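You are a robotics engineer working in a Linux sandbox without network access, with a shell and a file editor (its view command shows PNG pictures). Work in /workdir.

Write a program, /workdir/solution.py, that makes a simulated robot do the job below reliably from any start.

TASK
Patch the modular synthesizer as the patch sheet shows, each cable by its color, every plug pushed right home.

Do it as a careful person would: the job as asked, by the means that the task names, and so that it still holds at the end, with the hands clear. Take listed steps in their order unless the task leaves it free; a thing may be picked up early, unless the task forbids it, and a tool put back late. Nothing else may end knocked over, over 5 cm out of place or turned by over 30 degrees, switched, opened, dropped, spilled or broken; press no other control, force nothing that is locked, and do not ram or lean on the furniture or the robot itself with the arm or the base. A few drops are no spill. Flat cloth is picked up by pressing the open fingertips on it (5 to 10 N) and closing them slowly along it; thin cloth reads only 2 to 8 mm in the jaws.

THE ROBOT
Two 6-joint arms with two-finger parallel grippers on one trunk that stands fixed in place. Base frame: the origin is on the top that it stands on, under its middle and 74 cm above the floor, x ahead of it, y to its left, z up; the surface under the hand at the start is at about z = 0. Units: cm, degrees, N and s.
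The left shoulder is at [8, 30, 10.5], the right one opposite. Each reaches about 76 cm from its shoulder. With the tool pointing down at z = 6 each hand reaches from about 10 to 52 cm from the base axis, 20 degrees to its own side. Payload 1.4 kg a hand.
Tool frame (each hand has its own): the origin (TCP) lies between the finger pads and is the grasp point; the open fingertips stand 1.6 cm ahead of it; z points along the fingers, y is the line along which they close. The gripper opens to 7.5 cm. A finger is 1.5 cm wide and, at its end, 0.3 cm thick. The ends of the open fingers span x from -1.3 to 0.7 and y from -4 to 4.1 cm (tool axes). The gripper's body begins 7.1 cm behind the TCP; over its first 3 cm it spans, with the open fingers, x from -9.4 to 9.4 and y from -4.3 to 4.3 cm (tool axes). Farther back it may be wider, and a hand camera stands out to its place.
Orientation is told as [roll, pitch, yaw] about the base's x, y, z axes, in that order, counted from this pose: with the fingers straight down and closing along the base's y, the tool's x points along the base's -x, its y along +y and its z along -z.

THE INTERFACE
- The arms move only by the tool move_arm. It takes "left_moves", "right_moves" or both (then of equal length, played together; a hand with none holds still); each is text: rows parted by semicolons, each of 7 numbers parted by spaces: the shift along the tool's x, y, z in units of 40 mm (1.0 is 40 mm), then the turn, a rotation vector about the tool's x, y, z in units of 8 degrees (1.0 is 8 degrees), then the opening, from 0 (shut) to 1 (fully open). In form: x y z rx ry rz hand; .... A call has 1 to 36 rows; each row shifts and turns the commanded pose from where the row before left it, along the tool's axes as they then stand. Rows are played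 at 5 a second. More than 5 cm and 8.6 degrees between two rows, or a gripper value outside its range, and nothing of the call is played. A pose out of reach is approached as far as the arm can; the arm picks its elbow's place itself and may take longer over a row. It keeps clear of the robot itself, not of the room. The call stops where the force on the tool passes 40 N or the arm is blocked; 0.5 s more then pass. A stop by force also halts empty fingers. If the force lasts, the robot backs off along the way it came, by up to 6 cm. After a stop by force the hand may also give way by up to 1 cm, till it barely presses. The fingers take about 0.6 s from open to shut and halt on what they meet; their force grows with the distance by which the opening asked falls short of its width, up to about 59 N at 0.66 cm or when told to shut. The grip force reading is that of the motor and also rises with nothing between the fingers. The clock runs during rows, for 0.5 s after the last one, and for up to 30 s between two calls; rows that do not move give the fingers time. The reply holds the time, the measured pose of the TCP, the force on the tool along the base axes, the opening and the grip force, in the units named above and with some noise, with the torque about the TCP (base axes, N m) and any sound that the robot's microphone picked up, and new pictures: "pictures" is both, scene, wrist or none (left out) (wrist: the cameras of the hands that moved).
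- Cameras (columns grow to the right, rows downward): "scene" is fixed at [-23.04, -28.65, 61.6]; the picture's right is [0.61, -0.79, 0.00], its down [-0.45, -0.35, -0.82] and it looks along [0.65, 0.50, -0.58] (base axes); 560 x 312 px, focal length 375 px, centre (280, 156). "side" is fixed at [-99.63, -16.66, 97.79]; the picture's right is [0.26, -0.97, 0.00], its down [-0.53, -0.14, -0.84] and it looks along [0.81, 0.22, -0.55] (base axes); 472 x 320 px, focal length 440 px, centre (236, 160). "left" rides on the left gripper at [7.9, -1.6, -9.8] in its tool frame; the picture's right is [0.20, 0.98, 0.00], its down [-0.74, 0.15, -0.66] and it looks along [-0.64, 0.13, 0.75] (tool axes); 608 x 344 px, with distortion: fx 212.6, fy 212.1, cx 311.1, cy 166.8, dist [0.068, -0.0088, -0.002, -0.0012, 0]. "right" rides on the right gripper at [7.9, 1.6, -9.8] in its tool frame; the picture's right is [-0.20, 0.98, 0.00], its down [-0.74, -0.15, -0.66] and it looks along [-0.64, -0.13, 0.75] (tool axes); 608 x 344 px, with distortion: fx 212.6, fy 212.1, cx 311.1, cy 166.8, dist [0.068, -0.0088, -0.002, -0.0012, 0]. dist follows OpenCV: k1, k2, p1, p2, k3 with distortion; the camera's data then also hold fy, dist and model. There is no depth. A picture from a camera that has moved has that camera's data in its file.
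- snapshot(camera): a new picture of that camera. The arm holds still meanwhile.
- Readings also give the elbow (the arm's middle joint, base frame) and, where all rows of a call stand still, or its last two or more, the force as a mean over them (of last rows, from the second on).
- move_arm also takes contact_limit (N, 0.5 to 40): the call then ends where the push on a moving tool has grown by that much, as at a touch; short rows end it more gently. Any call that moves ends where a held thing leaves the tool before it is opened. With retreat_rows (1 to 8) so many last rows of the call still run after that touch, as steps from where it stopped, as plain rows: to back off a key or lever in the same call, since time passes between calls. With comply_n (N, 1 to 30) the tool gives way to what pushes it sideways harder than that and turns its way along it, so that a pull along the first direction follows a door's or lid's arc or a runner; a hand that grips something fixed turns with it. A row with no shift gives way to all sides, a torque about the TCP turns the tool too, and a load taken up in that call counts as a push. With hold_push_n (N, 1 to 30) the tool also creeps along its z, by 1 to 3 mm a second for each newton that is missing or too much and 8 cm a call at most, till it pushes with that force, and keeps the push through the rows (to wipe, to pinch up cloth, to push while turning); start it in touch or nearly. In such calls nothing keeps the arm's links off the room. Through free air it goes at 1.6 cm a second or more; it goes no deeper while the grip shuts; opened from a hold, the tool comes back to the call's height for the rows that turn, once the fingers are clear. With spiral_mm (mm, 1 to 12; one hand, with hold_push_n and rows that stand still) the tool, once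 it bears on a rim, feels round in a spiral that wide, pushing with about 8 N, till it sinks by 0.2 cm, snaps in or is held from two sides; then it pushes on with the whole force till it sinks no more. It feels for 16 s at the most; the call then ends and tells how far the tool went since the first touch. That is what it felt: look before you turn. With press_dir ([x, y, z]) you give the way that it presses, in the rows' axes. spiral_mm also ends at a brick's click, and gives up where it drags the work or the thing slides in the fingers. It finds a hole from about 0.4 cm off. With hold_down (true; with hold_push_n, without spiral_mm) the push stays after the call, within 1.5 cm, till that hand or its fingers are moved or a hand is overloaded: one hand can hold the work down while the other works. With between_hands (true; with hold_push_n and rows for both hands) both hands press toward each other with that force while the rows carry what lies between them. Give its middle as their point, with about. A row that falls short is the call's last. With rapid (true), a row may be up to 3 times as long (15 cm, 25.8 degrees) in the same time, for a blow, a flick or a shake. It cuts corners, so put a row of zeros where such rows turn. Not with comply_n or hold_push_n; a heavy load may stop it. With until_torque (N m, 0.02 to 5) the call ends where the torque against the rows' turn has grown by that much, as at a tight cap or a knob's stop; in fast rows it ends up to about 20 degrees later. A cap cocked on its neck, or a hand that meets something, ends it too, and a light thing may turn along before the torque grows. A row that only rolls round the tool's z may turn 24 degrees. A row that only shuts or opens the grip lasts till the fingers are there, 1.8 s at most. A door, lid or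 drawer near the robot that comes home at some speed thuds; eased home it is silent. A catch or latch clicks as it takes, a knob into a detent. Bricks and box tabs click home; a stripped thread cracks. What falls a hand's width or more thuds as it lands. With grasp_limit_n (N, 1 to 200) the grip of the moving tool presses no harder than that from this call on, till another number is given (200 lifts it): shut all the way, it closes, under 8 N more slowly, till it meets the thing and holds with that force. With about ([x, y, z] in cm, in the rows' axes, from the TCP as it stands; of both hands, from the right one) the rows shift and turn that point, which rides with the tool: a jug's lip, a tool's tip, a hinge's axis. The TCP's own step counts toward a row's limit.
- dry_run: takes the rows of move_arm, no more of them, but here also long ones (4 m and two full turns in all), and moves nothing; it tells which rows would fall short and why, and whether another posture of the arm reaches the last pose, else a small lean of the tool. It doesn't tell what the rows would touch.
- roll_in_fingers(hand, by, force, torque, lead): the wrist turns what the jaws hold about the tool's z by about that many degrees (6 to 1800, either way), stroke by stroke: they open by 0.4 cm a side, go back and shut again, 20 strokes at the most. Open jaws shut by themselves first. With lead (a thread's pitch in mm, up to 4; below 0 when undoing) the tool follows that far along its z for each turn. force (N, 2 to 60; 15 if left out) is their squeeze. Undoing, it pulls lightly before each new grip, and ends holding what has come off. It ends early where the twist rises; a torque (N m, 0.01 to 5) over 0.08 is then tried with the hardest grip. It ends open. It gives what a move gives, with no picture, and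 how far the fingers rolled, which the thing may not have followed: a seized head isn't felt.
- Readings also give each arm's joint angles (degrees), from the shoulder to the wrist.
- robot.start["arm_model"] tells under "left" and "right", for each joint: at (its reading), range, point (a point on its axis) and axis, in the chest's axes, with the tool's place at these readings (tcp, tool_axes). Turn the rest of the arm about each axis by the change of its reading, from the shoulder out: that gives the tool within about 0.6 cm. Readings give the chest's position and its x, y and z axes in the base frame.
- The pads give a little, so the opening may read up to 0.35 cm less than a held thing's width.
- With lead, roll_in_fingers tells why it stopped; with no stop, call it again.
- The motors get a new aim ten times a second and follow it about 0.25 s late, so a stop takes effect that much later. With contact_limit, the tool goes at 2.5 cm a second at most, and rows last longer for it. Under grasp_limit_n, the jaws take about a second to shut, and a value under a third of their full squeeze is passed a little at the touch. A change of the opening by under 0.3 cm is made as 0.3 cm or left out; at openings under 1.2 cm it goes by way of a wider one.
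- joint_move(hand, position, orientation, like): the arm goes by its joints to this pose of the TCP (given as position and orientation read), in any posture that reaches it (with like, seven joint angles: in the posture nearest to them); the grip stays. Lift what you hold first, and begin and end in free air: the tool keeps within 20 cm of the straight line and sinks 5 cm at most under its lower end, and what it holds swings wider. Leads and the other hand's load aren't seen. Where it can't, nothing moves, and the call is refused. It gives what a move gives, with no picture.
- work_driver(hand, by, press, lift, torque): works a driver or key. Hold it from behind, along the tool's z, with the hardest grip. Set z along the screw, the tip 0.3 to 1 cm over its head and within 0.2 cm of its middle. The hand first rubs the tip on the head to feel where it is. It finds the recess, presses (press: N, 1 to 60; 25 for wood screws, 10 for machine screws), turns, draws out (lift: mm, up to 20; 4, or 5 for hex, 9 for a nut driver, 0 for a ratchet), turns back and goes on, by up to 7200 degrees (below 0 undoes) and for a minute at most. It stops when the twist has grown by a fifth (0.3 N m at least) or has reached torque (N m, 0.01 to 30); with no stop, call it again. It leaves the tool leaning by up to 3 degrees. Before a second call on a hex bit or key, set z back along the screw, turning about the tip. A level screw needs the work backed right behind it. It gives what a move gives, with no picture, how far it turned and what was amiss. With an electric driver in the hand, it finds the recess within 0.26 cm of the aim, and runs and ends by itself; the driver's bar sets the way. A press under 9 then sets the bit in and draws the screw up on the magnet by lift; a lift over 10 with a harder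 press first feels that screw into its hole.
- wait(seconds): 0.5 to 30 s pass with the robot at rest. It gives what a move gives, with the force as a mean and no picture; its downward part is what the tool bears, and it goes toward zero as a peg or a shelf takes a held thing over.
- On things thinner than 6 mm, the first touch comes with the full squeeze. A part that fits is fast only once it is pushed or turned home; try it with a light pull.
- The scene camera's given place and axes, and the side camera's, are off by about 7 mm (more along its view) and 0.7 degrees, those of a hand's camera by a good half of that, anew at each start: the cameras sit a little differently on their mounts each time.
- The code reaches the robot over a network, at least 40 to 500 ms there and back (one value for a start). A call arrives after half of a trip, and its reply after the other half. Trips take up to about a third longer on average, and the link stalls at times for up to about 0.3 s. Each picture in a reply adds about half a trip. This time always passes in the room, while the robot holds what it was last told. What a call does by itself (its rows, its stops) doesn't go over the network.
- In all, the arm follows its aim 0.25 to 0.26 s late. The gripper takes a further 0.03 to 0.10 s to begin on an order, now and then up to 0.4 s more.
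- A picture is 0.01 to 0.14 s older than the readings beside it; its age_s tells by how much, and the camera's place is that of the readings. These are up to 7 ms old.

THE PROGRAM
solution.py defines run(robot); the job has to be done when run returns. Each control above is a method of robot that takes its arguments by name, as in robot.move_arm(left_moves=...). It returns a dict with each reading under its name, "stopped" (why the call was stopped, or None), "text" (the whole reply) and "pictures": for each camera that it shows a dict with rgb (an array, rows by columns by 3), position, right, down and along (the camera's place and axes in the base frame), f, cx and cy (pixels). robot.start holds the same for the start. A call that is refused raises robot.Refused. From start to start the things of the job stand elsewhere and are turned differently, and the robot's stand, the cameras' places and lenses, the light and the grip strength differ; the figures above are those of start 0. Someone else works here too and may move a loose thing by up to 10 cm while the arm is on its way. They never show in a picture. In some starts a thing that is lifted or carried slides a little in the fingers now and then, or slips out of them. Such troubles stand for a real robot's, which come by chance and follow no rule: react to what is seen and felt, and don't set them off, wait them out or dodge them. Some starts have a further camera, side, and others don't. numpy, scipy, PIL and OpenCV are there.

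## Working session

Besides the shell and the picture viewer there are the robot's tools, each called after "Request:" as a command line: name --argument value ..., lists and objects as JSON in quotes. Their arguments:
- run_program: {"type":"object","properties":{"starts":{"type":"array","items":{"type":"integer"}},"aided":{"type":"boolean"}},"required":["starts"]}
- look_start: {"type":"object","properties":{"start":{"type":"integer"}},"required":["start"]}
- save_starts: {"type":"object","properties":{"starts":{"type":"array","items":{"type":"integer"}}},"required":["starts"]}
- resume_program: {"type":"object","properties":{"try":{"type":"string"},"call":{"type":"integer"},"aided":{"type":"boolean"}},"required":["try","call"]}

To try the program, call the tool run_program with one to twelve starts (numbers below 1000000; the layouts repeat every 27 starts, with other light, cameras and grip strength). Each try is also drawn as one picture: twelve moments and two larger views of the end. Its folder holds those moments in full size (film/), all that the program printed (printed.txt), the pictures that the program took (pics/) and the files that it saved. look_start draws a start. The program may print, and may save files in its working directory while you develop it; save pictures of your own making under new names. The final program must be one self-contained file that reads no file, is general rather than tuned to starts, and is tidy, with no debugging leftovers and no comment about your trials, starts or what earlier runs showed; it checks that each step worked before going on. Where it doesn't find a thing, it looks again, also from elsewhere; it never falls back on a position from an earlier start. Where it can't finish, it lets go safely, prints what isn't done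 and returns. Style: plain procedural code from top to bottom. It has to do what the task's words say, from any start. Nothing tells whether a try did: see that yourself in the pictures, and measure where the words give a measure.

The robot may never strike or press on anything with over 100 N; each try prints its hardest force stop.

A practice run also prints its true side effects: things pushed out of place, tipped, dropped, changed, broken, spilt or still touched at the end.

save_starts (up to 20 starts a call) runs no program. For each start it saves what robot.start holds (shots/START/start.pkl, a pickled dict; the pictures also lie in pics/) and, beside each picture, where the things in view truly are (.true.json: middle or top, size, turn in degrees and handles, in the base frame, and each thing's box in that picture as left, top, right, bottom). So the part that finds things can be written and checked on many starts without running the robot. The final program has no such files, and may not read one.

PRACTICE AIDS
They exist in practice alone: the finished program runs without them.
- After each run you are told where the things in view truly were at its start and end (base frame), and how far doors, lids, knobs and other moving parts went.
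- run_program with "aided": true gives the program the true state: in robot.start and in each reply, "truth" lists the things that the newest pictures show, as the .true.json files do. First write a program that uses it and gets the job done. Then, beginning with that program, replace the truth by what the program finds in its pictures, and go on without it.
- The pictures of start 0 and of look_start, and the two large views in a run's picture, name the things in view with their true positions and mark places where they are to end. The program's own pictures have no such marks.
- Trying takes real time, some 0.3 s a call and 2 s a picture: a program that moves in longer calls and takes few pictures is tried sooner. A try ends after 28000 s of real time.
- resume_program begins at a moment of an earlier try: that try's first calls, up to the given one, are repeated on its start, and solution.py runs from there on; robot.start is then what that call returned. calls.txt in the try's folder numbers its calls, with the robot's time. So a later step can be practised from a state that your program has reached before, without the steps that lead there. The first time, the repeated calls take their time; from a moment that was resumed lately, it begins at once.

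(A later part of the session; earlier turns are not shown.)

```bash
cd /workdir && cat src/h_look.py src/i_plug.py src/j_plan.py
```

```text
# ---------------------------------------------------------------- looking

def finger_shapes(width, sign):
    """Convex pieces of a finger, by their corners in tool axes."""
    return [np.array([(x, sign * (width / 2 + y), z) for z, rear, thick in pair for x in (FINGER_FRONT, rear) for y in (0, thick)])
            for pair in zip(FINGER, FINGER[1:] + ((-6.9, -5.5, 2.4),))]


def uncovered(view, shapes):
    """Where in a view none of some convex shapes is."""
    free = np.ones(view["grey"].shape, np.uint8)
    for shape in shapes:
        cv2.fillConvexPoly(free, cv2.convexHull(np.round(project(view, shape)).astype(np.int32)), 0)
    return cv2.erode(free, np.ones((3, 3), np.uint8))


def snapshot(name):
    return view_of(name, world.robot.snapshot(camera=name)["pictures"][name])


def hand_view(arm):
    """What the hand's camera shows now, from where the filter believes it to be."""
    picture = world.reply["pictures"].get(arm.name)
    view = dict(view_of(arm.name, picture) if picture else snapshot(arm.name), **hand_camera(arm))
    palm = np.column_stack(grid((-4, 1.2), np.linspace(-4.7, 4.7, 7), (-6.0, -8.5)))
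    hand = [palm, *finger_shapes(arm.width, 1), *finger_shapes(arm.width, -1)]
    return dict(view, free=uncovered(dict(view, p=arm.mount[0], R=arm.mount[1]), hand))


def see(arm):
    """The hand camera's view; where it shows the panel, the calibration is brought up to date with it."""
    view = hand_view(arm)
    fitted = register(view, world.panel, (0.5, 1.0) if arm.calibrated else (3, 5))
    if fitted is None:
        return view
    learn_from(arm, fitted)
    arm.calibrated = True
    return dict(fitted, **hand_camera(arm))


def find_panel(view):
    """How well the panel matches where it matches best, all over the table, and its x, y and yaw there."""
    matches = [(*best_shift(view, level_plane(45, -8, yaw), 35, 0.5), yaw) for yaw in range(-165, -14, 3)]
    score, shift, yaw = max(matches, key=lambda match: match[0])
    return score, np.r_[on_plane(level_plane(45, -8, yaw), shift)[:2], yaw]


def panel_near(view, place):
    """The panel's x, y and yaw, near a guess at them, as a fixed camera has it; or None."""
    fitted = register(view, level_plane(*place), (1.5, 2.5))
    if fitted is None:
        return None
    uv, pixels = fitted["marks"]
    return least_squares(lambda guess: (project(view, on_plane(level_plane(*guess), uv)) - pixels).ravel(), place).x


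def track_panel():
    """Follows the synthesizer with a fixed camera, in case it has been moved."""
    view = snapshot(world.overseer)
    place = panel_near(view, world.overseen)
    if place is None:
        score, guess = find_panel(view)
        if score > 1.3 * best_shift(view, level_plane(*world.overseen), 2, 0.5)[0]:
            place = panel_near(view, guess)
    if place is not None and length((place - world.overseen) * [1, 1, 0.3]) > 0.6:
        set_state(world.state + np.pad(place - world.overseen, (0, len(world.state) - 3)))
        world.doubt[:3, :3] += np.diag([0.3, 0.3, 0.8]) ** 2
        world.overseen = place


def sighting(arm, spot, distance, azimuth, elevation, spin):
    """Postures, and the camera's places, from which it has a spot in the free part of its picture."""
    sight = pointing(azimuth, 90 - elevation, spin)
    R = sight @ about_axis(1, 17)
    place = spot - sight[..., 2] * np.asarray(distance)[..., None]
    return joints_of(arm, place - R @ arm.mount[0], R), place


def free_postures(arm, q, rods):
    """The indices of those postures that are well within the joints' ranges and well clear of everything."""
    fit = np.flatnonzero(joint_room(q) > 8)
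    return fit[clearance(arm, q[fit], arm.width, rods) > 3]


def look_at(arms, spot, distances, elevations, earlier=(), facing=()):
    """A view of a spot by the first of some arms that can take one.

    If it can be done, it is from another side than the earlier views, and faces one of some azimuths.
    """
    for arm in arms:
        distance, elevation, swerve, spin = grid(distances, elevations, np.arange(0, 360, 30), np.arange(0, 360, 30))
        q, places = sighting(arm, spot, distance, azimuth_of(spot - arm.base) + swerve, elevation, spin)
        fit = free_postures(arm, q, standing_rods())
        if len(fit):
            break
    q, places = q[fit], places[fit]
    cost = 0.3 * effort(q, arm.q) + among_cords(arm, q) + 30 * behind_synth(spot + UP, places) + 0.4 * length(places - spot)
    cost += world.dice.uniform(0, 1, len(q))
    for view in earlier:
        cost += 0.5 * np.maximum(40 - angle_between(places - spot, view["p"] - spot), 0)
    if len(facing):
        cost += 0.3 * angle_between((spot - places)[:, None] * [1, 1, 0], heading(np.array(facing))).min(1)
    take_turn(arm)
    travel(arm, q[np.argsort(cost)[:12]], picture=True)
    return see(arm)


def handiest(spot):
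    """The arms, first the one at work, unless the other is much nearer to a spot."""
    return sorted(ARMS, key=lambda arm: length(spot - arm.base) + 12 * arm.parked)


def calibrate(arm):
    """Shows the panel to an arm's camera from several sides."""
    views = []
    for u in (0, -6, 6, 0, -6, 6, 0):
        distances, elevations = ((22, 28, 36), (35, 50, 70)) if arm.calibrated else ((32, 38, 44), (50, 65))
        views.append(look_at([arm], on_plane(world.panel, (u, -2)), distances, elevations, views))
        if sum("marks" in view for view in views) == 3:
            return
    raise RuntimeError("the panel is not to be seen")


def pin_panel():
    """Takes the panel's place as given from now on, so that places once measured stay true."""
    shared = world.doubt[:, :3]
    world.doubt = world.doubt - shared @ np.linalg.solve(shared[:3] + 1e-4 * np.eye(3), shared.T)


# ---------------------------------------------------------------- seeing plugs
# A plug is six numbers: the middle of its body, and the direction in which its pin points.

TIP = 2.75  # from the body's middle to the pin's tip
PIN = 1.4
PLUG_RADIUS = 0.6
HUES = {"red": 4, "yellow": 43, "green": 128, "blue": 218}
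COLOURS = (*HUES, "white")
# Half of a plug's outline: along its axis, across, ahead on an end's ellipse; the normal across and ahead; a weight.
HALF_OUTLINE = np.float32([(s, 0.6, 0, 1, 0, 1) for s in np.linspace(-1.15, 1.15, 6)]
                          + [(1.35, 0.42, 0.43, 0, 1, 1.2), (1.35, 0.29, 0.52, 0, 1, 1.2), (-1.35, 0.52, -0.3, 0, -1, 0.6),
                             (-1.7, 0.35, 0, 1, 0, 0.8), (-2.0, 0.3, 0, 1, 0, 0.8), (-2.3, 0.25, 0, 1, 0, 0.7),
                             (-2.9, 0.18, 0, 1, 0, 0.5), (-3.3, 0.18, 0, 1, 0, 0.3)]
                          + [(s, 0.175, 0, 1, 0, 0.4) for s in (1.7, 2.0, 2.3)])
OUTLINE = np.vstack([HALF_OUTLINE, HALF_OUTLINE * np.float32([1, -1, 1, -1, 1, 1])])
ON_PIN = OUTLINE[:, 0] > 1.5


def table_points(view, pixels, height):
    sight = rays(view, pixels)
    return view["p"] + sight * ((view["p"][2] - height) / np.maximum(-sight[..., 2:], 0.02))


def balanced(view):
    """The picture with the colour cast taken out, by the grey of the table."""
    if "balanced" not in view:
        rows, columns = np.mgrid[4:view["grey"].shape[0]:8, 4:view["grey"].shape[1]:8]
        spots = table_points(view, np.stack([columns, rows], -1), 0)
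        table = (length(spots - [30, 0, 0]) < 50) & (spots[..., 0] > 0) & (in_axes(world.room, spots)[..., 1] < 5)
        table &= (view["free"][rows, columns] > 0) & (view["grey"][rows, columns] > 25) & (synth_distance(spots) > 4)
        if table.sum() > 150:
            colours = view["rgb"][rows, columns][table] + 1.0
            world.balance[view["name"]] = np.median(colours / colours.mean(1, keepdims=True), 0)
        view["balanced"] = view["rgb"] / np.float32(world.balance.get(view["name"], 1))
    return view["balanced"]


def tint(view, colour):
    """How much each pixel looks like plastic of a colour, from 0 to 1."""
    if colour not in view:
        hue, saturation, value = cv2.split(cv2.cvtColor(blur(balanced(view), 0.6), cv2.COLOR_RGB2HSV))
        if colour == "white":
            light = value * (1 - saturation)
            size = int(np.clip(2.6 * view["lens"][0] / max(view["p"][2] - 5, 10), 9, 55)) | 1
            darkest = cv2.morphologyEx(blur(value, 1.5), cv2.MORPH_OPEN, np.ones((size, size), np.uint8))
            around = np.sqrt(darkest * cv2.medianBlur(np.uint8(np.minimum(value, 255)), size))
            view[colour] = np.clip(np.log((light + 15) / (around + 15)) / 0.5 - 0.2, 0, 1) * np.clip(2.2 - 5 * saturation, 0, 1)
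        else:
            off = np.abs((hue - HUES[colour] + 180) % 360 - 180) / (1.8 if colour in ("green", "blue") else 1)
            view[colour] = np.clip((saturation * value / (value + 12) - 0.2) / 0.25, 0, 1) * np.clip((24 - off) / 10, 0, 1)
    return view[colour]


def behind_synth(eye, points):
    """Whether the synthesizer's case hides points from an eye."""
    start, way = in_axes(world.panel, eye), (points - eye) @ world.panel[1] + 1e-9
    low, high = (np.array([-20.3, -6.8, -9]) - start) / way, (np.array([20.3, 6.8, -0.1]) - start) / way
    return np.maximum(np.minimum(low, high).max(-1), 0) < np.minimum(np.maximum(low, high).min(-1), 1)


def outline_pixels(view, plugs, reach):
    """For each plug, the pixels that lie by reach (cm) inside and outside the points of its outline."""
    middles, ways = np.float32(plugs[:, :3]), np.float32(plugs[:, 3:])
    sight = unit(middles - view["p"])
    across = unit(np.cross(ways, sight))
    ahead = np.cross(sight, across)
    frames = np.stack([ways, across, ahead * np.abs((ways * sight).sum(-1, keepdims=True))], 1)
    points = middles[:, None] + OUTLINE[:, :3] @ frames
    normals = OUTLINE[:, 3:5] @ np.stack([across, ahead], 1)
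    inward = np.where(OUTLINE[:, 4] == 0, np.minimum(reach, np.abs(OUTLINE[:, 1])), reach)
    return project(view, points - normals * inward[:, None]), project(view, points + normals * reach)


def likeness(view, colour, plugs, sharp=False):
    """How well each plug fits the view, up to about 1: by areas of colour, or by sharp edges."""
    pixel = float(length(plugs[:, :3].mean(0) - view["p"])) / view["lens"][0]
    inside, outside = outline_pixels(view, plugs, 0.9 * pixel if sharp else max(0.2, pixel))
    seen = sample(view["free"], inside) * sample(view["free"], outside)
    own = sample(tint(view, colour), inside)
    if sharp:
        step = length(sample(balanced(view), inside) - sample(balanced(view), outside))
        evidence = 2 * step / (step + 50) * np.where(ON_PIN, 0.8, 0.3 + 0.7 * own)
    else:
        evidence = (1.3 * own - 0.3 - sample(tint(view, colour), outside)) * ~ON_PIN
        opposite = np.roll(np.where(seen, evidence, 1), len(HALF_OUTLINE), 1)
        evidence = 0.4 * evidence + 0.6 * np.minimum(evidence, opposite)
    return (seen * evidence) @ OUTLINE[:, 5] / OUTLINE[~ON_PIN, 5].sum() * ~behind_synth(view["p"], plugs[:, :3])


def implausibility(plugs):
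    """A penalty for plugs that reach into the table or the synthesizer, and small ones for those that don't rest on them."""
    ends = plugs[:, None, :3] + plugs[:, None, 3:] * np.array([TIP, 1.35, -1.35])[:, None]
    sunk = np.maximum([0, 0.45, 0.45] - np.minimum(ends[..., 2], synth_distance(ends)), 0).max(1)
    heights = ends[..., 2] - floor_under(ends) - PLUG_RADIUS
    return 0.3 * sunk + 0.04 * np.tanh(np.abs(heights[:, 1:]).sum(1) / 0.8) + 0.08 * np.tanh(np.maximum(heights[:, 0], 0) / 0.8)


def lies_flat(plug):
    return plug[2] - floor_under(plug[:3]) < PLUG_RADIUS + 0.7 and abs(plug[5]) < 0.25


def settled(plug):
    """A plug that lies nearly flat, with its middle at the height that this implies."""
    if not lies_flat(plug):
        return plug
    rise = plug[5] if abs(plug[5]) > 0.05 else 0
    return normal_plugs(np.r_[plug[:2], floor_under(plug[:3]) + PLUG_RADIUS + 1.35 * abs(rise), plug[3:5], rise])


def climb(score, start, spread, rounds=7, count=120):
    """Seeks the best of some numbers near a start by drawing ever closer around the best so far."""
    best, top, covariance = start, -np.inf, np.diag(np.square(spread))
    for _ in range(rounds):
        trials = np.vstack([best, world.dice.multivariate_normal(best, covariance, count, method="cholesky")])
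        scores = score(trials)
        elite = trials[np.argsort(-scores)[:count // 8]]
        covariance = 0.25 * covariance + 0.75 * (elite - best).T @ (elite - best) / len(elite)
        best, top = elite[0], scores.max()
    return best, top


def normal_plugs(numbers):
    return np.concatenate([numbers[..., :3], unit(numbers[..., 3:])], -1)


def fit_plug(views, colour, plug):
    """The plug near a given one that fits the views best, and how well."""
    def score(trials):
        plugs = normal_plugs(trials)
        return np.mean([likeness(view, colour, plugs) for view in views], 0) - implausibility(plugs)

    best, top = climb(score, plug, np.repeat((0.3, 0.15), 3))
    return normal_plugs(best), top


def adjusted(view, colour, plug, changes):
    """The plug that fits a view best when changed by about as much as each of some changes, and how well it fits."""
    def score(shares):
        plugs = normal_plugs(plug + shares @ changes)
        return (likeness(view, colour, plugs) + likeness(view, colour, plugs, True)) / 2 - 0.005 * (shares ** 2).sum(-1)

    best, top = climb(score, np.zeros(len(changes)), np.ones(len(changes)), count=40 * len(changes))
    return normal_plugs(plug + best @ changes), top


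def shifting(v):
    return np.r_[v, 0, 0, 0]


def tilting(v):
    return np.r_[0, 0, 0, v]


def refit_plug(view, colour, plug, normal):
    """The plug, shifted and turned in a plane until it fits a view best, and how well that is."""
    across = unit(np.cross(normal, plug[3:]))
    return adjusted(view, colour, plug, [shifting(0.5 * across), shifting(0.5 * np.cross(normal, across)), tilting(0.1 * across)])


def sharpened(views, colour, plug):
    """The plug with the direction that its edges show in the views."""
    fits = [refit_plug(view, colour, plug, unit(plug[:3] - view["p"]))[0] for view in views]
    normals = np.array([np.cross(unit(fit[:3] - view["p"]), fit[3:]) for fit, view in zip(fits, views)])
    return settled(np.r_[plug[:3], unit(np.linalg.solve(normals.T @ normals + 0.03 * np.eye(3), plug[3:]))])


def on_table(spots):
    return (spots[:, 0] > -10) & (box_distance(in_axes(world.room, spots), (-65, -52, -9), (65, 25, 0)) < 0)


def blob_pixels(view, colour):
    """The middles of patches of a colour that are about as thick as a plug."""
    thickness = cv2.distanceTransform(np.uint8(tint(view, colour) > 0.45) * view["free"], cv2.DIST_L2, 5)
    smooth = blur(thickness, 2.5)
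    pixels = np.argwhere((smooth >= cv2.dilate(smooth, np.ones((7, 7), np.uint8))) & (thickness > 1.3))[:, ::-1]
    if not len(pixels):
        return pixels
    spots = table_points(view, pixels, PLUG_RADIUS)
    radii = thickness[pixels[:, 1], pixels[:, 0]] * length(spots - view["p"]) / view["lens"][0]
    return pixels[(radii > 0.3) & (radii < 2.2) & on_table(spots)]


def cord_exit(view, colour):
    """A place on the table where a cord of a colour runs out of the view, or None."""
    rim = view["free"] > cv2.erode(view["free"], np.ones((9, 9), np.uint8), borderValue=0)
    pixels = np.argwhere(rim & (tint(view, colour) > 0.6))[:, ::-1]
    if not len(pixels):
        return None
    spots = table_points(view, pixels, 0)
    spots = spots[on_table(spots) & (in_axes(world.room, spots)[:, 1] < 8) & ~behind_synth(view["p"], spots)]
    return world.dice.choice(spots) if len(spots) > 5 else None


def sphere_directions(count):
    heights = np.linspace(-1, 1, count + 2)[1:-1]
    return heading(137.5 * np.arange(count)) * np.sqrt(1 - heights ** 2)[:, None] + UP * heights[:, None]


def find_plugs(views, colour, flat=False):
    """The loose plugs of a colour that some views show, each with its likeness, the best first."""
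    trials, level = [], heading(np.arange(0, 360, 15))
    for view, pixel in [(view, pixel) for view in views for pixel in blob_pixels(view, colour)]:
        spot = table_points(view, pixel, PLUG_RADIUS)
        plugs = [np.hstack([spot + level * along, level]) for along in (-0.4, 0.4)]
        if not flat:
            ways = sphere_directions(70)
            spots = spot - unit(spot - view["p"]) * np.arange(0.5, length(spot - view["p"]) - 9, 0.7)[:, None]
            spots = spots[(spots[:, 2] < 13) & (synth_distance(spots) > 0.3) & (synth_distance(spots) < 12)]
            plugs += [np.hstack([np.tile(place, (len(ways), 1)), ways]) for place in spots]
        plugs = np.vstack(plugs)
        plugs = plugs[room_distance(plugs[:, :3], 21) > 0.2]
        if len(plugs):
            scores = np.mean([likeness(v, colour, plugs) for v in views], 0) - implausibility(plugs)
            best = np.argmax(scores)
            turned = np.argmax(scores - 9 * (plugs[:, 3:] @ plugs[best, 3:] > 0.3))
            trials += [(plugs[i], scores[i]) for i in (best, turned) if scores[i] > 0.05]
    trials.sort(key=lambda trial: -trial[1])
    fits = sorted((fit_plug(views, colour, plug) for plug, _ in trials[:8 * len(views)]), key=lambda fit: -fit[1])
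    found = []
    for plug, score in fits:
        seated = any(rod_distance(plug[:3], *rod[:2]) < 1.1 for rod in standing_rods())
        if score > 0.35 and not seated and all(rod_distance(plug[:3], p[:3] - 2 * p[3:], p[:3] + 2 * p[3:]) > 1 for p, _ in found):
            found.append((plug, score))
    return found


# ---------------------------------------------------------------- choosing grasps and insertions
# A grasp's slant is the angle between fingers and plug. The tool leans by as much when the plug stands in a jack.

PINCH = np.array([-0.35, 0, 0.6])  # where the plug's axis passes between the pads, in tool axes
LEAD = 0.5  # from there on to the middle of the plug's body
FLAT_SLANT = 56  # the least with which a plug can be taken that lies flat on the table
USEFUL_SLANTS = (12, 20, 28, 36, 44, 50, FLAT_SLANT, 61)
STEEP_SLANTS = tuple(range(70, 131, 10))  # a plug so held has to be set down and taken anew
WRONG_SLANTS = tuple(range(-140, 0, 10))  # a plug so held can only be moved
LAG_LIMIT = np.array([8.8, 8.6, 8.8, 11.8, 11.8, 11.8])  # degrees; a joint that trails more counts as blocked
FIRM = 30.0  # N
NARROW_GAP = 1.8
GRAZE = 1.0  # by so much the open fingers may be too wide for the room beside a plug


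def held_at(slant):
    way = about_axis(1, slant)[..., 2]
    return np.concatenate([PINCH + LEAD * way, way], -1)


def slant_of(held):
    return math.degrees(math.atan2(held[3], held[5]))


def lead_of(held):
    return (held[:3] - PINCH) @ held[3:]


def pivot_of(held):
    """The point of the tool about which a held plug turns between the pads."""
    return held[:3] - lead_of(held) * held[3:]


def grasp_axes(plug, slant, spin):
    way = plug[3:]
    level = unit(np.cross(UP, way) + 1e-6)
    return np.column_stack([np.cross(level, way), level, way]) @ about_axis(2, spin) @ about_axis(1, -np.asarray(slant))


def lowest_finger(p, R, gap, part=slice(None)):
    fingers = hand_balls(1, gap)[0][part]
    return (p[..., 2:] + R[..., 2, :] @ fingers[:, :3].T - fingers[:, 3]).min(-1)


def grasp_place(plug, R, gap, aside):
    """Where the tool has a plug between its pads, and how far the floor makes it stay short of that."""
    p = plug[:3] - plug[3:] * LEAD - R @ PINCH + aside * R[..., 1]
    short = np.maximum(floor_under(plug[:3]) - lowest_finger(p, R, gap), 0)
    return p + UP * short[..., None], short


def plug_rod(plug):
    return plug[:3] + plug[3:] * 1.2, plug[:3] - plug[3:] * 1.6, PLUG_RADIUS


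def grasps(arm, plug, loose, gap, skew, aside):
    """The ways in which an arm can take a plug from among loose ones, each with its cost.

    With a skew the fingers turn the plug as they close; set aside, they fit in beside something and push the plug off it.
    """
    slant, spin = grid(USEFUL_SLANTS + STEEP_SLANTS + WRONG_SLANTS, np.arange(0, 360, 7.5))
    gap, R, floor = gap + abs(skew) / 30, about_axis(2, skew) @ grasp_axes(plug, slant, spin), floor_under(plug[:3])
    p, short = grasp_place(plug, R, gap, aside)
    q, gate = joints_of(arm, p, R), joints_of(arm, p + 5 * way_out(R), R)
    room = np.minimum(joint_room(q), joint_room(gate) + 2)
    rolled = np.degrees(np.arcsin(np.abs(R[:, 2, 1]))) * (plug[2] - floor < 2.2)
    fit = np.flatnonzero((room > 2.5) & (short < 1.1) & (rolled < 24) & (R[:, 2, 2] < -0.3))
    cost = 0.2 * np.maximum(10 - room, 0) + 5 * short + 25 * np.maximum(short - 0.6, 0) + 0.05 * rolled + 0.01 * np.abs(q[:, 4])
    cost += 0.1 * abs(skew) + 3 * abs(aside)
    q, gate, rods = q[fit], gate[fit], standing_rods()
    clear = np.minimum(clearance(arm, q, gap - GRAZE, rods, floor), clearance(arm, gate, gap, rods) - 0.5)
    cost[fit] += 4 * np.maximum(1 - clear, 0) + 6 * np.clip(-clearance(arm, q, gap, cord_rods(), floor), 0, 1.5)
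    cost[fit] += np.interp(clearance(arm, q, gap, rods + [plug_rod(near) for near in loose], floor), (-0.7, -0.3, 0.4), (16, 3, 0))
    return [SimpleNamespace(arm=arm, plug=plug, slant=slant[i], R=R[i], gap=gap, aside=aside, cost=cost[i]) for i in fit[clear > 0.1]]


def upright_pose(held, tip, azimuth):
    """Tool poses that stand the held plug upright with its tip at a place."""
    way = held[3:]
    side = unit([0, 1, 0] - way * way[1])
    R = pointing(azimuth, 0) @ np.array([np.cross(side, way), side, way])
    return tip - R @ (held[:3] + TIP * way), R


def strength(arm, q, point):
    """With how many newtons the arm can push down at a point."""
    return (LAG_LIMIT * STIFFNESS / (np.abs(joint_torques(arm, q, point, -UP)) + 1e-6)).min(-1)


def pushing_slant(arm, jack, azimuths):
    """For each azimuth, the slant at which a plug is best pushed home, and the force that is to be had there."""
    slants, rods, forces = np.array([14, 19, 24, 29, 34, 40]), standing_rods(jack), []
    for slant in slants:
        place = jack_place(jack)
        deep, high = (joints_of(arm, *upright_pose(held_at(slant), place - UP * depth, azimuths)) for depth in (PIN, -2))
        fit = (joint_room(deep) > 5) & (joint_room(high) > 2) & (clearance(arm, deep, 2.6, rods) > 0.2)
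        forces.append(np.minimum(strength(arm, deep, place), FIRM + 0.01 * slant) * fit)
    return slants[np.argmax(forces, 0)], np.max(forces, 0)


def insertions(arm, held, jack):
    """The azimuths from which an arm can put the held plug into a jack, and their costs, the best first."""
    place, rods = jack_place(jack), standing_rods(jack)
    facing = azimuth_of(world.panel[1][:, 1])
    azimuth = facing + np.arange(-80, 81, 8)
    p, R = upright_pose(held, place - UP * PIN / 2, azimuth)
    q, gate = joints_of(arm, p, R), joints_of(arm, p + UP * 5, R)
    room = np.minimum(joint_room(q), joint_room(gate) + 2)
    clear = np.minimum(clearance(arm, q, 2.6, rods), clearance(arm, gate, 1.2, rods) - 0.5)
    force = pushing_slant(arm, jack, azimuth)[1]
    sight = place + (p + UP + R @ arm.mount[0] - place)[:, None] * np.linspace(0.1, 0.9, 17)[:, None]
    hidden = sum(rod_distance(sight, a, b + UP * 2).min(1) < 1.1 for a, b, _ in rods)
    cost = (4 * np.maximum(1 - clear, 0) + 0.2 * np.maximum(10 - room, 0) + 0.5 * np.maximum(FIRM - force, 0) + 1.5 * hidden
            + 0.025 * np.abs(q[:, 4]) + 0.02 * np.abs(azimuth - facing))
    order = [i for i in np.argsort(cost) if room[i] > 3 and clear[i] > 0.2 and force[i] > 17]
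    return azimuth[order], cost[order]


def insertion_costs(arm, jack):
    """What it costs an arm to insert a plug that it holds at each slant that will do."""
    costs = {slant: insertions(arm, held_at(slant), jack)[1] for slant in USEFUL_SLANTS}
    costs = {slant: cost[0] + 0.05 * abs(slant - 30) + 0.2 * max(slant - FLAT_SLANT, 0) for slant, cost in costs.items() if len(cost)}
    return costs | {slant: costs[FLAT_SLANT] + 3 + 0.001 * (slant - 80) ** 2 for slant in STEEP_SLANTS if FLAT_SLANT in costs}
```

```bash
cd /workdir && cat src/k_take.py src/z_run.py src/x_start.py
```

```text
# ---------------------------------------------------------------- finding and taking plugs

SURE = 0.6  # the likeness from which on a thing counts as a plug


def likely_spots(colour):
    """Places to look at for a loose plug of a colour, the likeliest first."""
    if colour in world.last_seen:
        yield world.last_seen[colour]
    for name in world.fixed_cameras:
        for plug, _ in find_plugs([snapshot(name)], colour, flat=True)[:1]:
            yield plug[:3]
    for uv in ((0, -20), (-27, -27), (27, -27), (0, -2), (-32, -8), (32, -8), (0, -40)):
        yield on_plane(world.panel, uv) * [1, 1, 0]


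def plugs_near(spot, colour):
    """The loose plugs of a colour that are found by looking at a spot and along their cord, each seen from two sides."""
    views = [look_at(handiest(spot), spot, (24, 30, 38), (50, 70, 88))]
    for _ in range(4):
        found = find_plugs(views[-2:], colour)
        if len(views) > 1 and found and found[0][1] > SURE:
            world.search_views = views[-2:]
            return [sharpened(views[-2:], colour, plug) for plug, score in found if score > SURE]
        found = found or find_plugs(views[-1:], colour)
        spot = found[0][0][:3] if found else cord_exit(views[-1], colour)
        if spot is None:
            break
        if found:
            way = azimuth_of(found[0][0][3:])
            views.append(look_at(handiest(spot), spot, (18, 23, 29), (30, 42, 55), views[-2:], (way - 90, way + 90)))
        else:
            views.append(look_at(handiest(spot), spot, (30, 38), (50, 70, 88), views[-1:]))
    return []


def neighbours(colour):
    """The loose plugs of other colours that the last search showed; where they are is noted for later."""
    plugs = []
    for own in (own for own in COLOURS if own != colour):
        for plug, score in find_plugs(world.search_views, own, flat=True):
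            plugs.append(plug)
            if score > 0.8:
                world.last_seen.setdefault(own, plug[:3])
    return plugs


def locate(colour):
    for spot in likely_spots(colour):
        with suppress(RuntimeError):
            plugs = plugs_near(spot, colour)
            if plugs:
                world.last_seen[colour] = plugs[0][:3]
                return plugs
    return []


def choose_grasp(plugs, colour, costs, whim):
    """The best grasp on one of the plugs; one that can't be followed by an insertion costs more. Whim varies the choice."""
    options, detour, around = [], 14 if tether(colour) is None else 25, plugs + neighbours(colour)
    for arm, plug in product(ARMS, plugs):
        loose = [near for near in around if 0.8 < length(near[:3] - plug[:3]) < 15]
        wide = 3.0 if lies_flat(plug) else 3.8
        jaws = [(wide, skew, 0) for skew in range(-60, 61, 20)] + [(NARROW_GAP, 0, aside) for aside in (-0.45, 0, 0.45)]
        for gap, skew, aside in jaws:
            bias = 2 * (gap < wide) + world.dice.uniform(0, 4 * whim)
            for grasp in grasps(arm, plug, loose, gap, skew, aside):
                onward = costs[arm.name].get(grasp.slant, detour + 0.03 * angle_between(grasp.R[:, 2], -UP))
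                options.append((grasp.cost + onward + bias + world.dice.uniform(0, whim), grasp))
    if not options:
        raise RuntimeError("the plug is out of reach")
    return min(options, key=lambda option: option[0])[1]


def swing(a, b):
    """The least rotation that takes one direction to another."""
    return turn(unit(np.cross(a, b)) * angle_between(a, b))


def held_plug(arm):
    p, R = true_pose(arm)
    return np.r_[p + R @ arm.held[:3], R @ arm.held[3:]]


def hold(arm, plug):
    """Notes that the hand holds a plug that is so placed now."""
    p, R = true_pose(arm)
    arm.held = np.r_[(plug[:3] - p) @ R, plug[3:] @ R]


def check_held(arm):
    """Corrects the held plug's place by the hand's own camera, as far as that can tell: not along the line of sight."""
    view = see(arm)
    plug, side = held_plug(arm), true_pose(arm)[1][:, 1]
    across = unit(np.cross(plug[:3] - view["p"], side))
    plug, score = adjusted(view, arm.colour, plug, [shifting(0.5 * across), shifting(0.08 * side)])
    if score > 0.25:
        hold(arm, plug)


def close_on(arm, plug, grounded):
    """Shuts the fingers on a plug, which grounded fingertips pick up from what it lies on, and checks the grip."""
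    p, R = true_pose(arm)
    arm.held = None
    grip(arm, 0, picture=True)
    if not 0.85 < arm.width < 1.35:
        raise RuntimeError("the fingers did not close on the plug's body")
    lifted = grounded * (lowest_finger(p, R, 1.1, slice(4)) - floor_under(plug[:3]))
    arm.held, arm.taken_as = normal_plugs(np.r_[(plug[:3] + lifted * UP - p) @ R, plug[3:] @ R] * [1, 0, 1, 1, 0, 1]), R
    check_held(arm)
    if slant_of(arm.held) > 0 and not -0.7 < lead_of(arm.held) < 1.45:
        arm.held = None
        raise RuntimeError("the grip is too near an end of the plug")
    withdraw(arm, 4)


def pick_up(arm, plug, R, aside, halt):
    """Brings the open fingers around a plug, looking at it anew now and at a halt on the way, and lifts it."""
    for off in (halt, 0):
        view = see(arm)
        refit, score = refit_plug(view, arm.colour, plug, UP if lies_flat(plug) else unit(plug[:3] - view["p"]))
        if score < 0.3:
            raise RuntimeError("the plug is not where it was")
        plug, R = refit, swing(plug[3:], refit[3:]) @ R
        place, short = grasp_place(plug, R, arm.gap, aside)
        if off or short:
            follow(arm, line_to(arm, place + off * way_out(R), R), speed=0.3, picture=off > 0)
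        else:
            reach(arm, place, R)
    grounded = lies_flat(plug) and short > 0
    if grounded:
        press(arm, true_pose(arm)[0], [(0.3, 0, 0.7), (0.6, 0, 0.7), (0.6, 0, 0.7)])
    close_on(arm, plug, grounded)


def take(grasp, colour):
    arm, plug, R = grasp.arm, grasp.plug, grasp.R
    take_turn(arm)
    arm.gap, arm.colour = grasp.gap, colour
    travel(arm, [joints_of(arm, grasp_place(plug, R, grasp.gap, grasp.aside)[0] + 5 * way_out(R), R)], picture=True)
    pick_up(arm, plug, R, grasp.aside, 2.2)


def clutter(colour, points):
    """How much of other cables the last search showed around points on the table, from 0 to 1."""
    ring, most = np.vstack([heading(np.arange(0, 360, 15)) * radius for radius in (1, 2, 3, 4)]), 0
    for view in world.search_views:
        shown = np.max([tint(view, c) for c in COLOURS if c != colour], 0) * view["free"]
        most = np.maximum(most, sample(shown, project(view, points[:, None] + ring)).mean(1) ** 0.5)
    return most


def table_spots(colour):
    """Open places on the table for a plug of a colour, and a cost for each."""
    spots = np.column_stack(grid(np.arange(4, 56, 2.5), np.arange(-62, 63, 2.5), [PLUG_RADIUS]))
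    local = in_axes(world.panel, spots)
    spots = spots[(np.abs(local[:, 0]) < 42) & (local[:, 1] > -42) & (synth_distance(spots) > 5)]
    if tether(colour) is None:
        strain = 0
    else:
        spots = spots[length(spots - tether(colour)) < 30]
        strain = 0.3 * np.maximum(length(spots - tether(colour)) - 21, 0)
    return spots, strain + 6 * clutter(colour, spots) + world.dice.uniform(0, 0.7, len(spots))


def take_anew(arm):
    """Sets the held plug flat on the table, tilts the hand over it and takes it again, at a useful slant."""
    plug, (spots, cost) = held_plug(arm), table_spots(arm.colour)
    lead, pivot = lead_of(arm.held), pivot_of(arm.held)
    index, azimuth = grid(range(len(spots)), np.arange(0, 360, 15))
    spots, cost = spots[index.astype(int)], cost[index.astype(int)]
    tilts = np.linspace(90 - min(angle_between(arm.held[3:], UP), 130), 90 - FLAT_SLANT, 13)
    R = pointing(azimuth[:, None], tilts, 180)
    p = spots[:, None] - R @ pivot
    p[..., 2] -= lowest_finger(p, R, 1.1)
    q = joints_of(arm, p[:, ::6], R[:, ::6])
    cost += 0.08 * length(spots - plug[:3]) + 0.2 * np.maximum(12 - joint_room(q).min(1), 0) + 0.02 * np.abs(q[:, -1, 4])
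    cost += 0.02 * angle_between(heading(azimuth), arm.taken_as @ arm.held[3:] * [1, 1, 0])
    fit = np.flatnonzero(joint_room(q).min(1) > 5)
    fit = fit[np.argsort(cost[fit])[:1500]]
    fit = fit[clearance(arm, q[fit], 1.6, cord_rods(), 0).min(1) > 1.5][:12]
    best = fit[travel(arm, joints_of(arm, p[fit, 0] + 3 * UP, R[fit, 0]), picture=True)]
    see(arm)
    follow(arm, line_to(arm, p[best, 0] + 0.3 * UP, R[best, 0]), speed=0.3)
    grip(arm, 0, squeeze=LIGHT_SQUEEZE)
    rows = [0, 0, *range(len(tilts)), -1, -1]
    bear(arm, p[best, rows] - 0.2 * UP, R[best, rows], 3)
    (p, R), way = true_pose(arm), heading(azimuth[best])
    arm.held, world.last_seen[arm.colour] = None, spots[best]
    grip(arm, NARROW_GAP, picture=True)
    pick_up(arm, np.r_[(p + R @ pivot + lead * way)[:2], PLUG_RADIUS, way], pointing(azimuth[best], tilts[-1], 180), 0, 0.3)


def flat_grasp_costs(plugs, costs):
    """Roughly, what it would cost to take and insert each of many plugs that lie on the table."""
    best, azimuth = np.full(len(plugs), 30.0), azimuth_of(plugs[:, 3:])
    for arm, slant in product(ARMS, (FLAT_SLANT, 90)):
        R = pointing(azimuth[:, None] + [-20, 0, 20], 90 - slant, 180)
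        q = joints_of(arm, plugs[:, None, :3] + UP, R)
        cramped = np.maximum(12 - joint_room(q).min(1), 0) + 4 * np.maximum(2.5 - clearance(arm, q[:, 1], 3.0, [], 0), 0)
        best = np.minimum(best, costs[arm.name].get(slant, 30) + 0.5 * cramped)
    return best


def lay_down(arm, costs):
    """Draws the held plug to a place on the table where it can be taken for its jack, and lets it go."""
    plug, R, colour = held_plug(arm), arm.taken_as, arm.colour
    way = unit(R @ arm.held[3:] * [1, 1, 0])
    spots, cost = table_spots(colour)
    drags = (spots - plug[:3]) * [1, 1, 0]
    swerve = np.degrees(np.arctan2(np.cross(way, drags)[:, 2], drags @ way))
    turns = about_axis(2, swerve * (1 - np.exp(-length(drags) / 12)))
    R = turns @ R
    p = spots - R @ arm.held[:3]
    p[:, 2] -= np.minimum(lowest_finger(p, R, 1.2), (p + R @ (arm.held[:3] + TIP * arm.held[3:]))[:, 2]) - 0.5
    cost += flat_grasp_costs(np.hstack([spots, turns @ way]), costs) + 0.06 * length(drags) + 0.015 * np.abs(swerve)
    cost += np.maximum(8 - length(drags), 0)
    ahead = p + UP * 3 - unit(drags) * np.minimum(length(drags) / 2, 8)[:, None]
    q, before = joints_of(arm, p, R), joints_of(arm, ahead, R)
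    fit = np.flatnonzero(np.minimum(joint_room(q), joint_room(before)) > 5)
    fit = fit[np.minimum(*(clearance(arm, x[fit], 3.0, cord_rods(), 0) for x in (q, before))) > 1]
    fit = fit[np.argsort(cost[fit])[:12]]
    best = fit[travel(arm, before[fit])]
    follow(arm, line_to(arm, p[best], R[best]), speed=0.4)
    grip(arm, 3.0)
    arm.held, world.last_seen[colour] = None, spots[best]
    withdraw(arm, 5)


def fetch(colour, jack, whim):
    """Gets a plug into a hand that can insert it, first moving or turning it if it lies awkwardly.

    Returns that arm, or None if the plug seems to stand in the jack already.
    """
    costs = {arm.name: insertion_costs(arm, jack) for arm in ARMS}
    for moves in range(4):
        plugs = locate(colour)
        if not plugs or any(rod_distance(plug[:3], jack_place(jack), jack_place(jack) + 3 * UP) < 0.8 and plug[5] < -0.8 for plug in plugs):
            world.filled[jack] = colour
            world.doubtful.add(jack)
            return None
        grasp = choose_grasp(plugs, colour, costs, whim + 0.5 * moves)
        take(grasp, colour)
        if grasp.slant in costs[grasp.arm.name]:
            if grasp.slant in STEEP_SLANTS:
                take_anew(grasp.arm)
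            return grasp.arm
        lay_down(grasp.arm, costs)
    raise RuntimeError("the plug will not lie within reach")


def patch(wanted, undone):
    """Plugs in what is undone, and strikes off what it has done; then goes over the panel once more."""
    for _ in range(2):
        for jack in list(undone):
            if connect(wanted[jack], jack):
                undone.remove(jack)
                world.home.add(jack)
        with suppress(RuntimeError):
            for jack in emptied():
                del world.filled[jack]
                undone += [jack] * (jack not in undone)
        if not undone:
            return


def run(robot):
    begin(robot)
    try:
        wanted = prepare()
    except RuntimeError as trouble:
        print(f"Nothing is patched: {trouble}.")
        return
    undone = list(wanted)
    try:
        patch(wanted, undone)
        for arm in ARMS:
            with suppress(RuntimeError):
                take_turn(arm)
    except InterruptedError as trouble:
        print(f"Stopped with open jaws: {trouble}.")
    for row, column in undone:
        print(f"Not done: the {wanted[row, column]} plug in {row}put {column % 2 + 1} of the {MODULES[column // 2]}.")
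# ---------------------------------------------------------------- the job

def begin(robot):
    """Takes stock of the robot and finds the panel in the fixed cameras' pictures."""
    world.robot, world.dice = robot, np.random.default_rng(1)
    world.filled, world.doubtful, world.home, world.snapped = {}, set(), set(), False
    world.last_seen, world.search_views, world.balance = {}, [], {}
    world.fixed_cameras = [name for name in ("scene", "side") if name in robot.start["pictures"]]
    for index, arm in enumerate(ARMS):
        arm.drawn = SimpleNamespace(base=np.array([6, 30 * arm.side, 10.5]), axes=np.eye(3))
        arm.states = 3 + index * len(ARM_DOUBT) + np.arange(len(ARM_DOUBT))
        arm.q, arm.held, arm.parked, arm.in_step, arm.calibrated = None, None, False, True, False
        arm.lag, arm.way = np.array([-FRICTION, FRICTION]), np.zeros(6)
    take_reply(robot.start)
    for arm in ARMS:
        p, R = tool_pose(arm.drawn, arm.q)
        view = view_of(arm.name, robot.start["pictures"][arm.name])
        arm.drawn.mount = (view["p"] - p) @ R, R.T @ view["R"]
        arm.aim, arm.gap, arm.squeeze = arm.q, min(arm.width, FULL_GAP), FULL_SQUEEZE
    fixed = [view_of(name, robot.start["pictures"][name]) for name in world.fixed_cameras]
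    _, place, view = max(((*find_panel(view), view) for view in fixed), key=lambda match: match[0])
    closer = panel_near(view, place)
    world.overseer, world.overseen = view["name"], place if closer is None else closer
    set_state(np.r_[place, ARM_GUESS, ARM_GUESS])
    world.doubt = np.diag(np.r_[3, 3, 2.5, ARM_DOUBT, ARM_DOUBT] ** 2)
    world.room = world.panel
    for arm in ARMS:
        centres, radii = robot_balls(arm, arm.q, FULL_GAP)
        arm.at_rest = arm_rods(arm, arm.q)
        arm.wall = max(21.0, float((in_axes(world.room, centres)[:, 1] + radii).max()))


def prepare():
    """Calibrates both arms against the panel and reads the sheet; returns the colour that belongs in each jack."""
    for arm in sorted(ARMS, key=lambda arm: -length(arm.base - world.panel[0])):
        calibrate(arm)
    pin_panel()
    return {jack: colour for colour, jacks in read_sheet() for jack in jacks}
```

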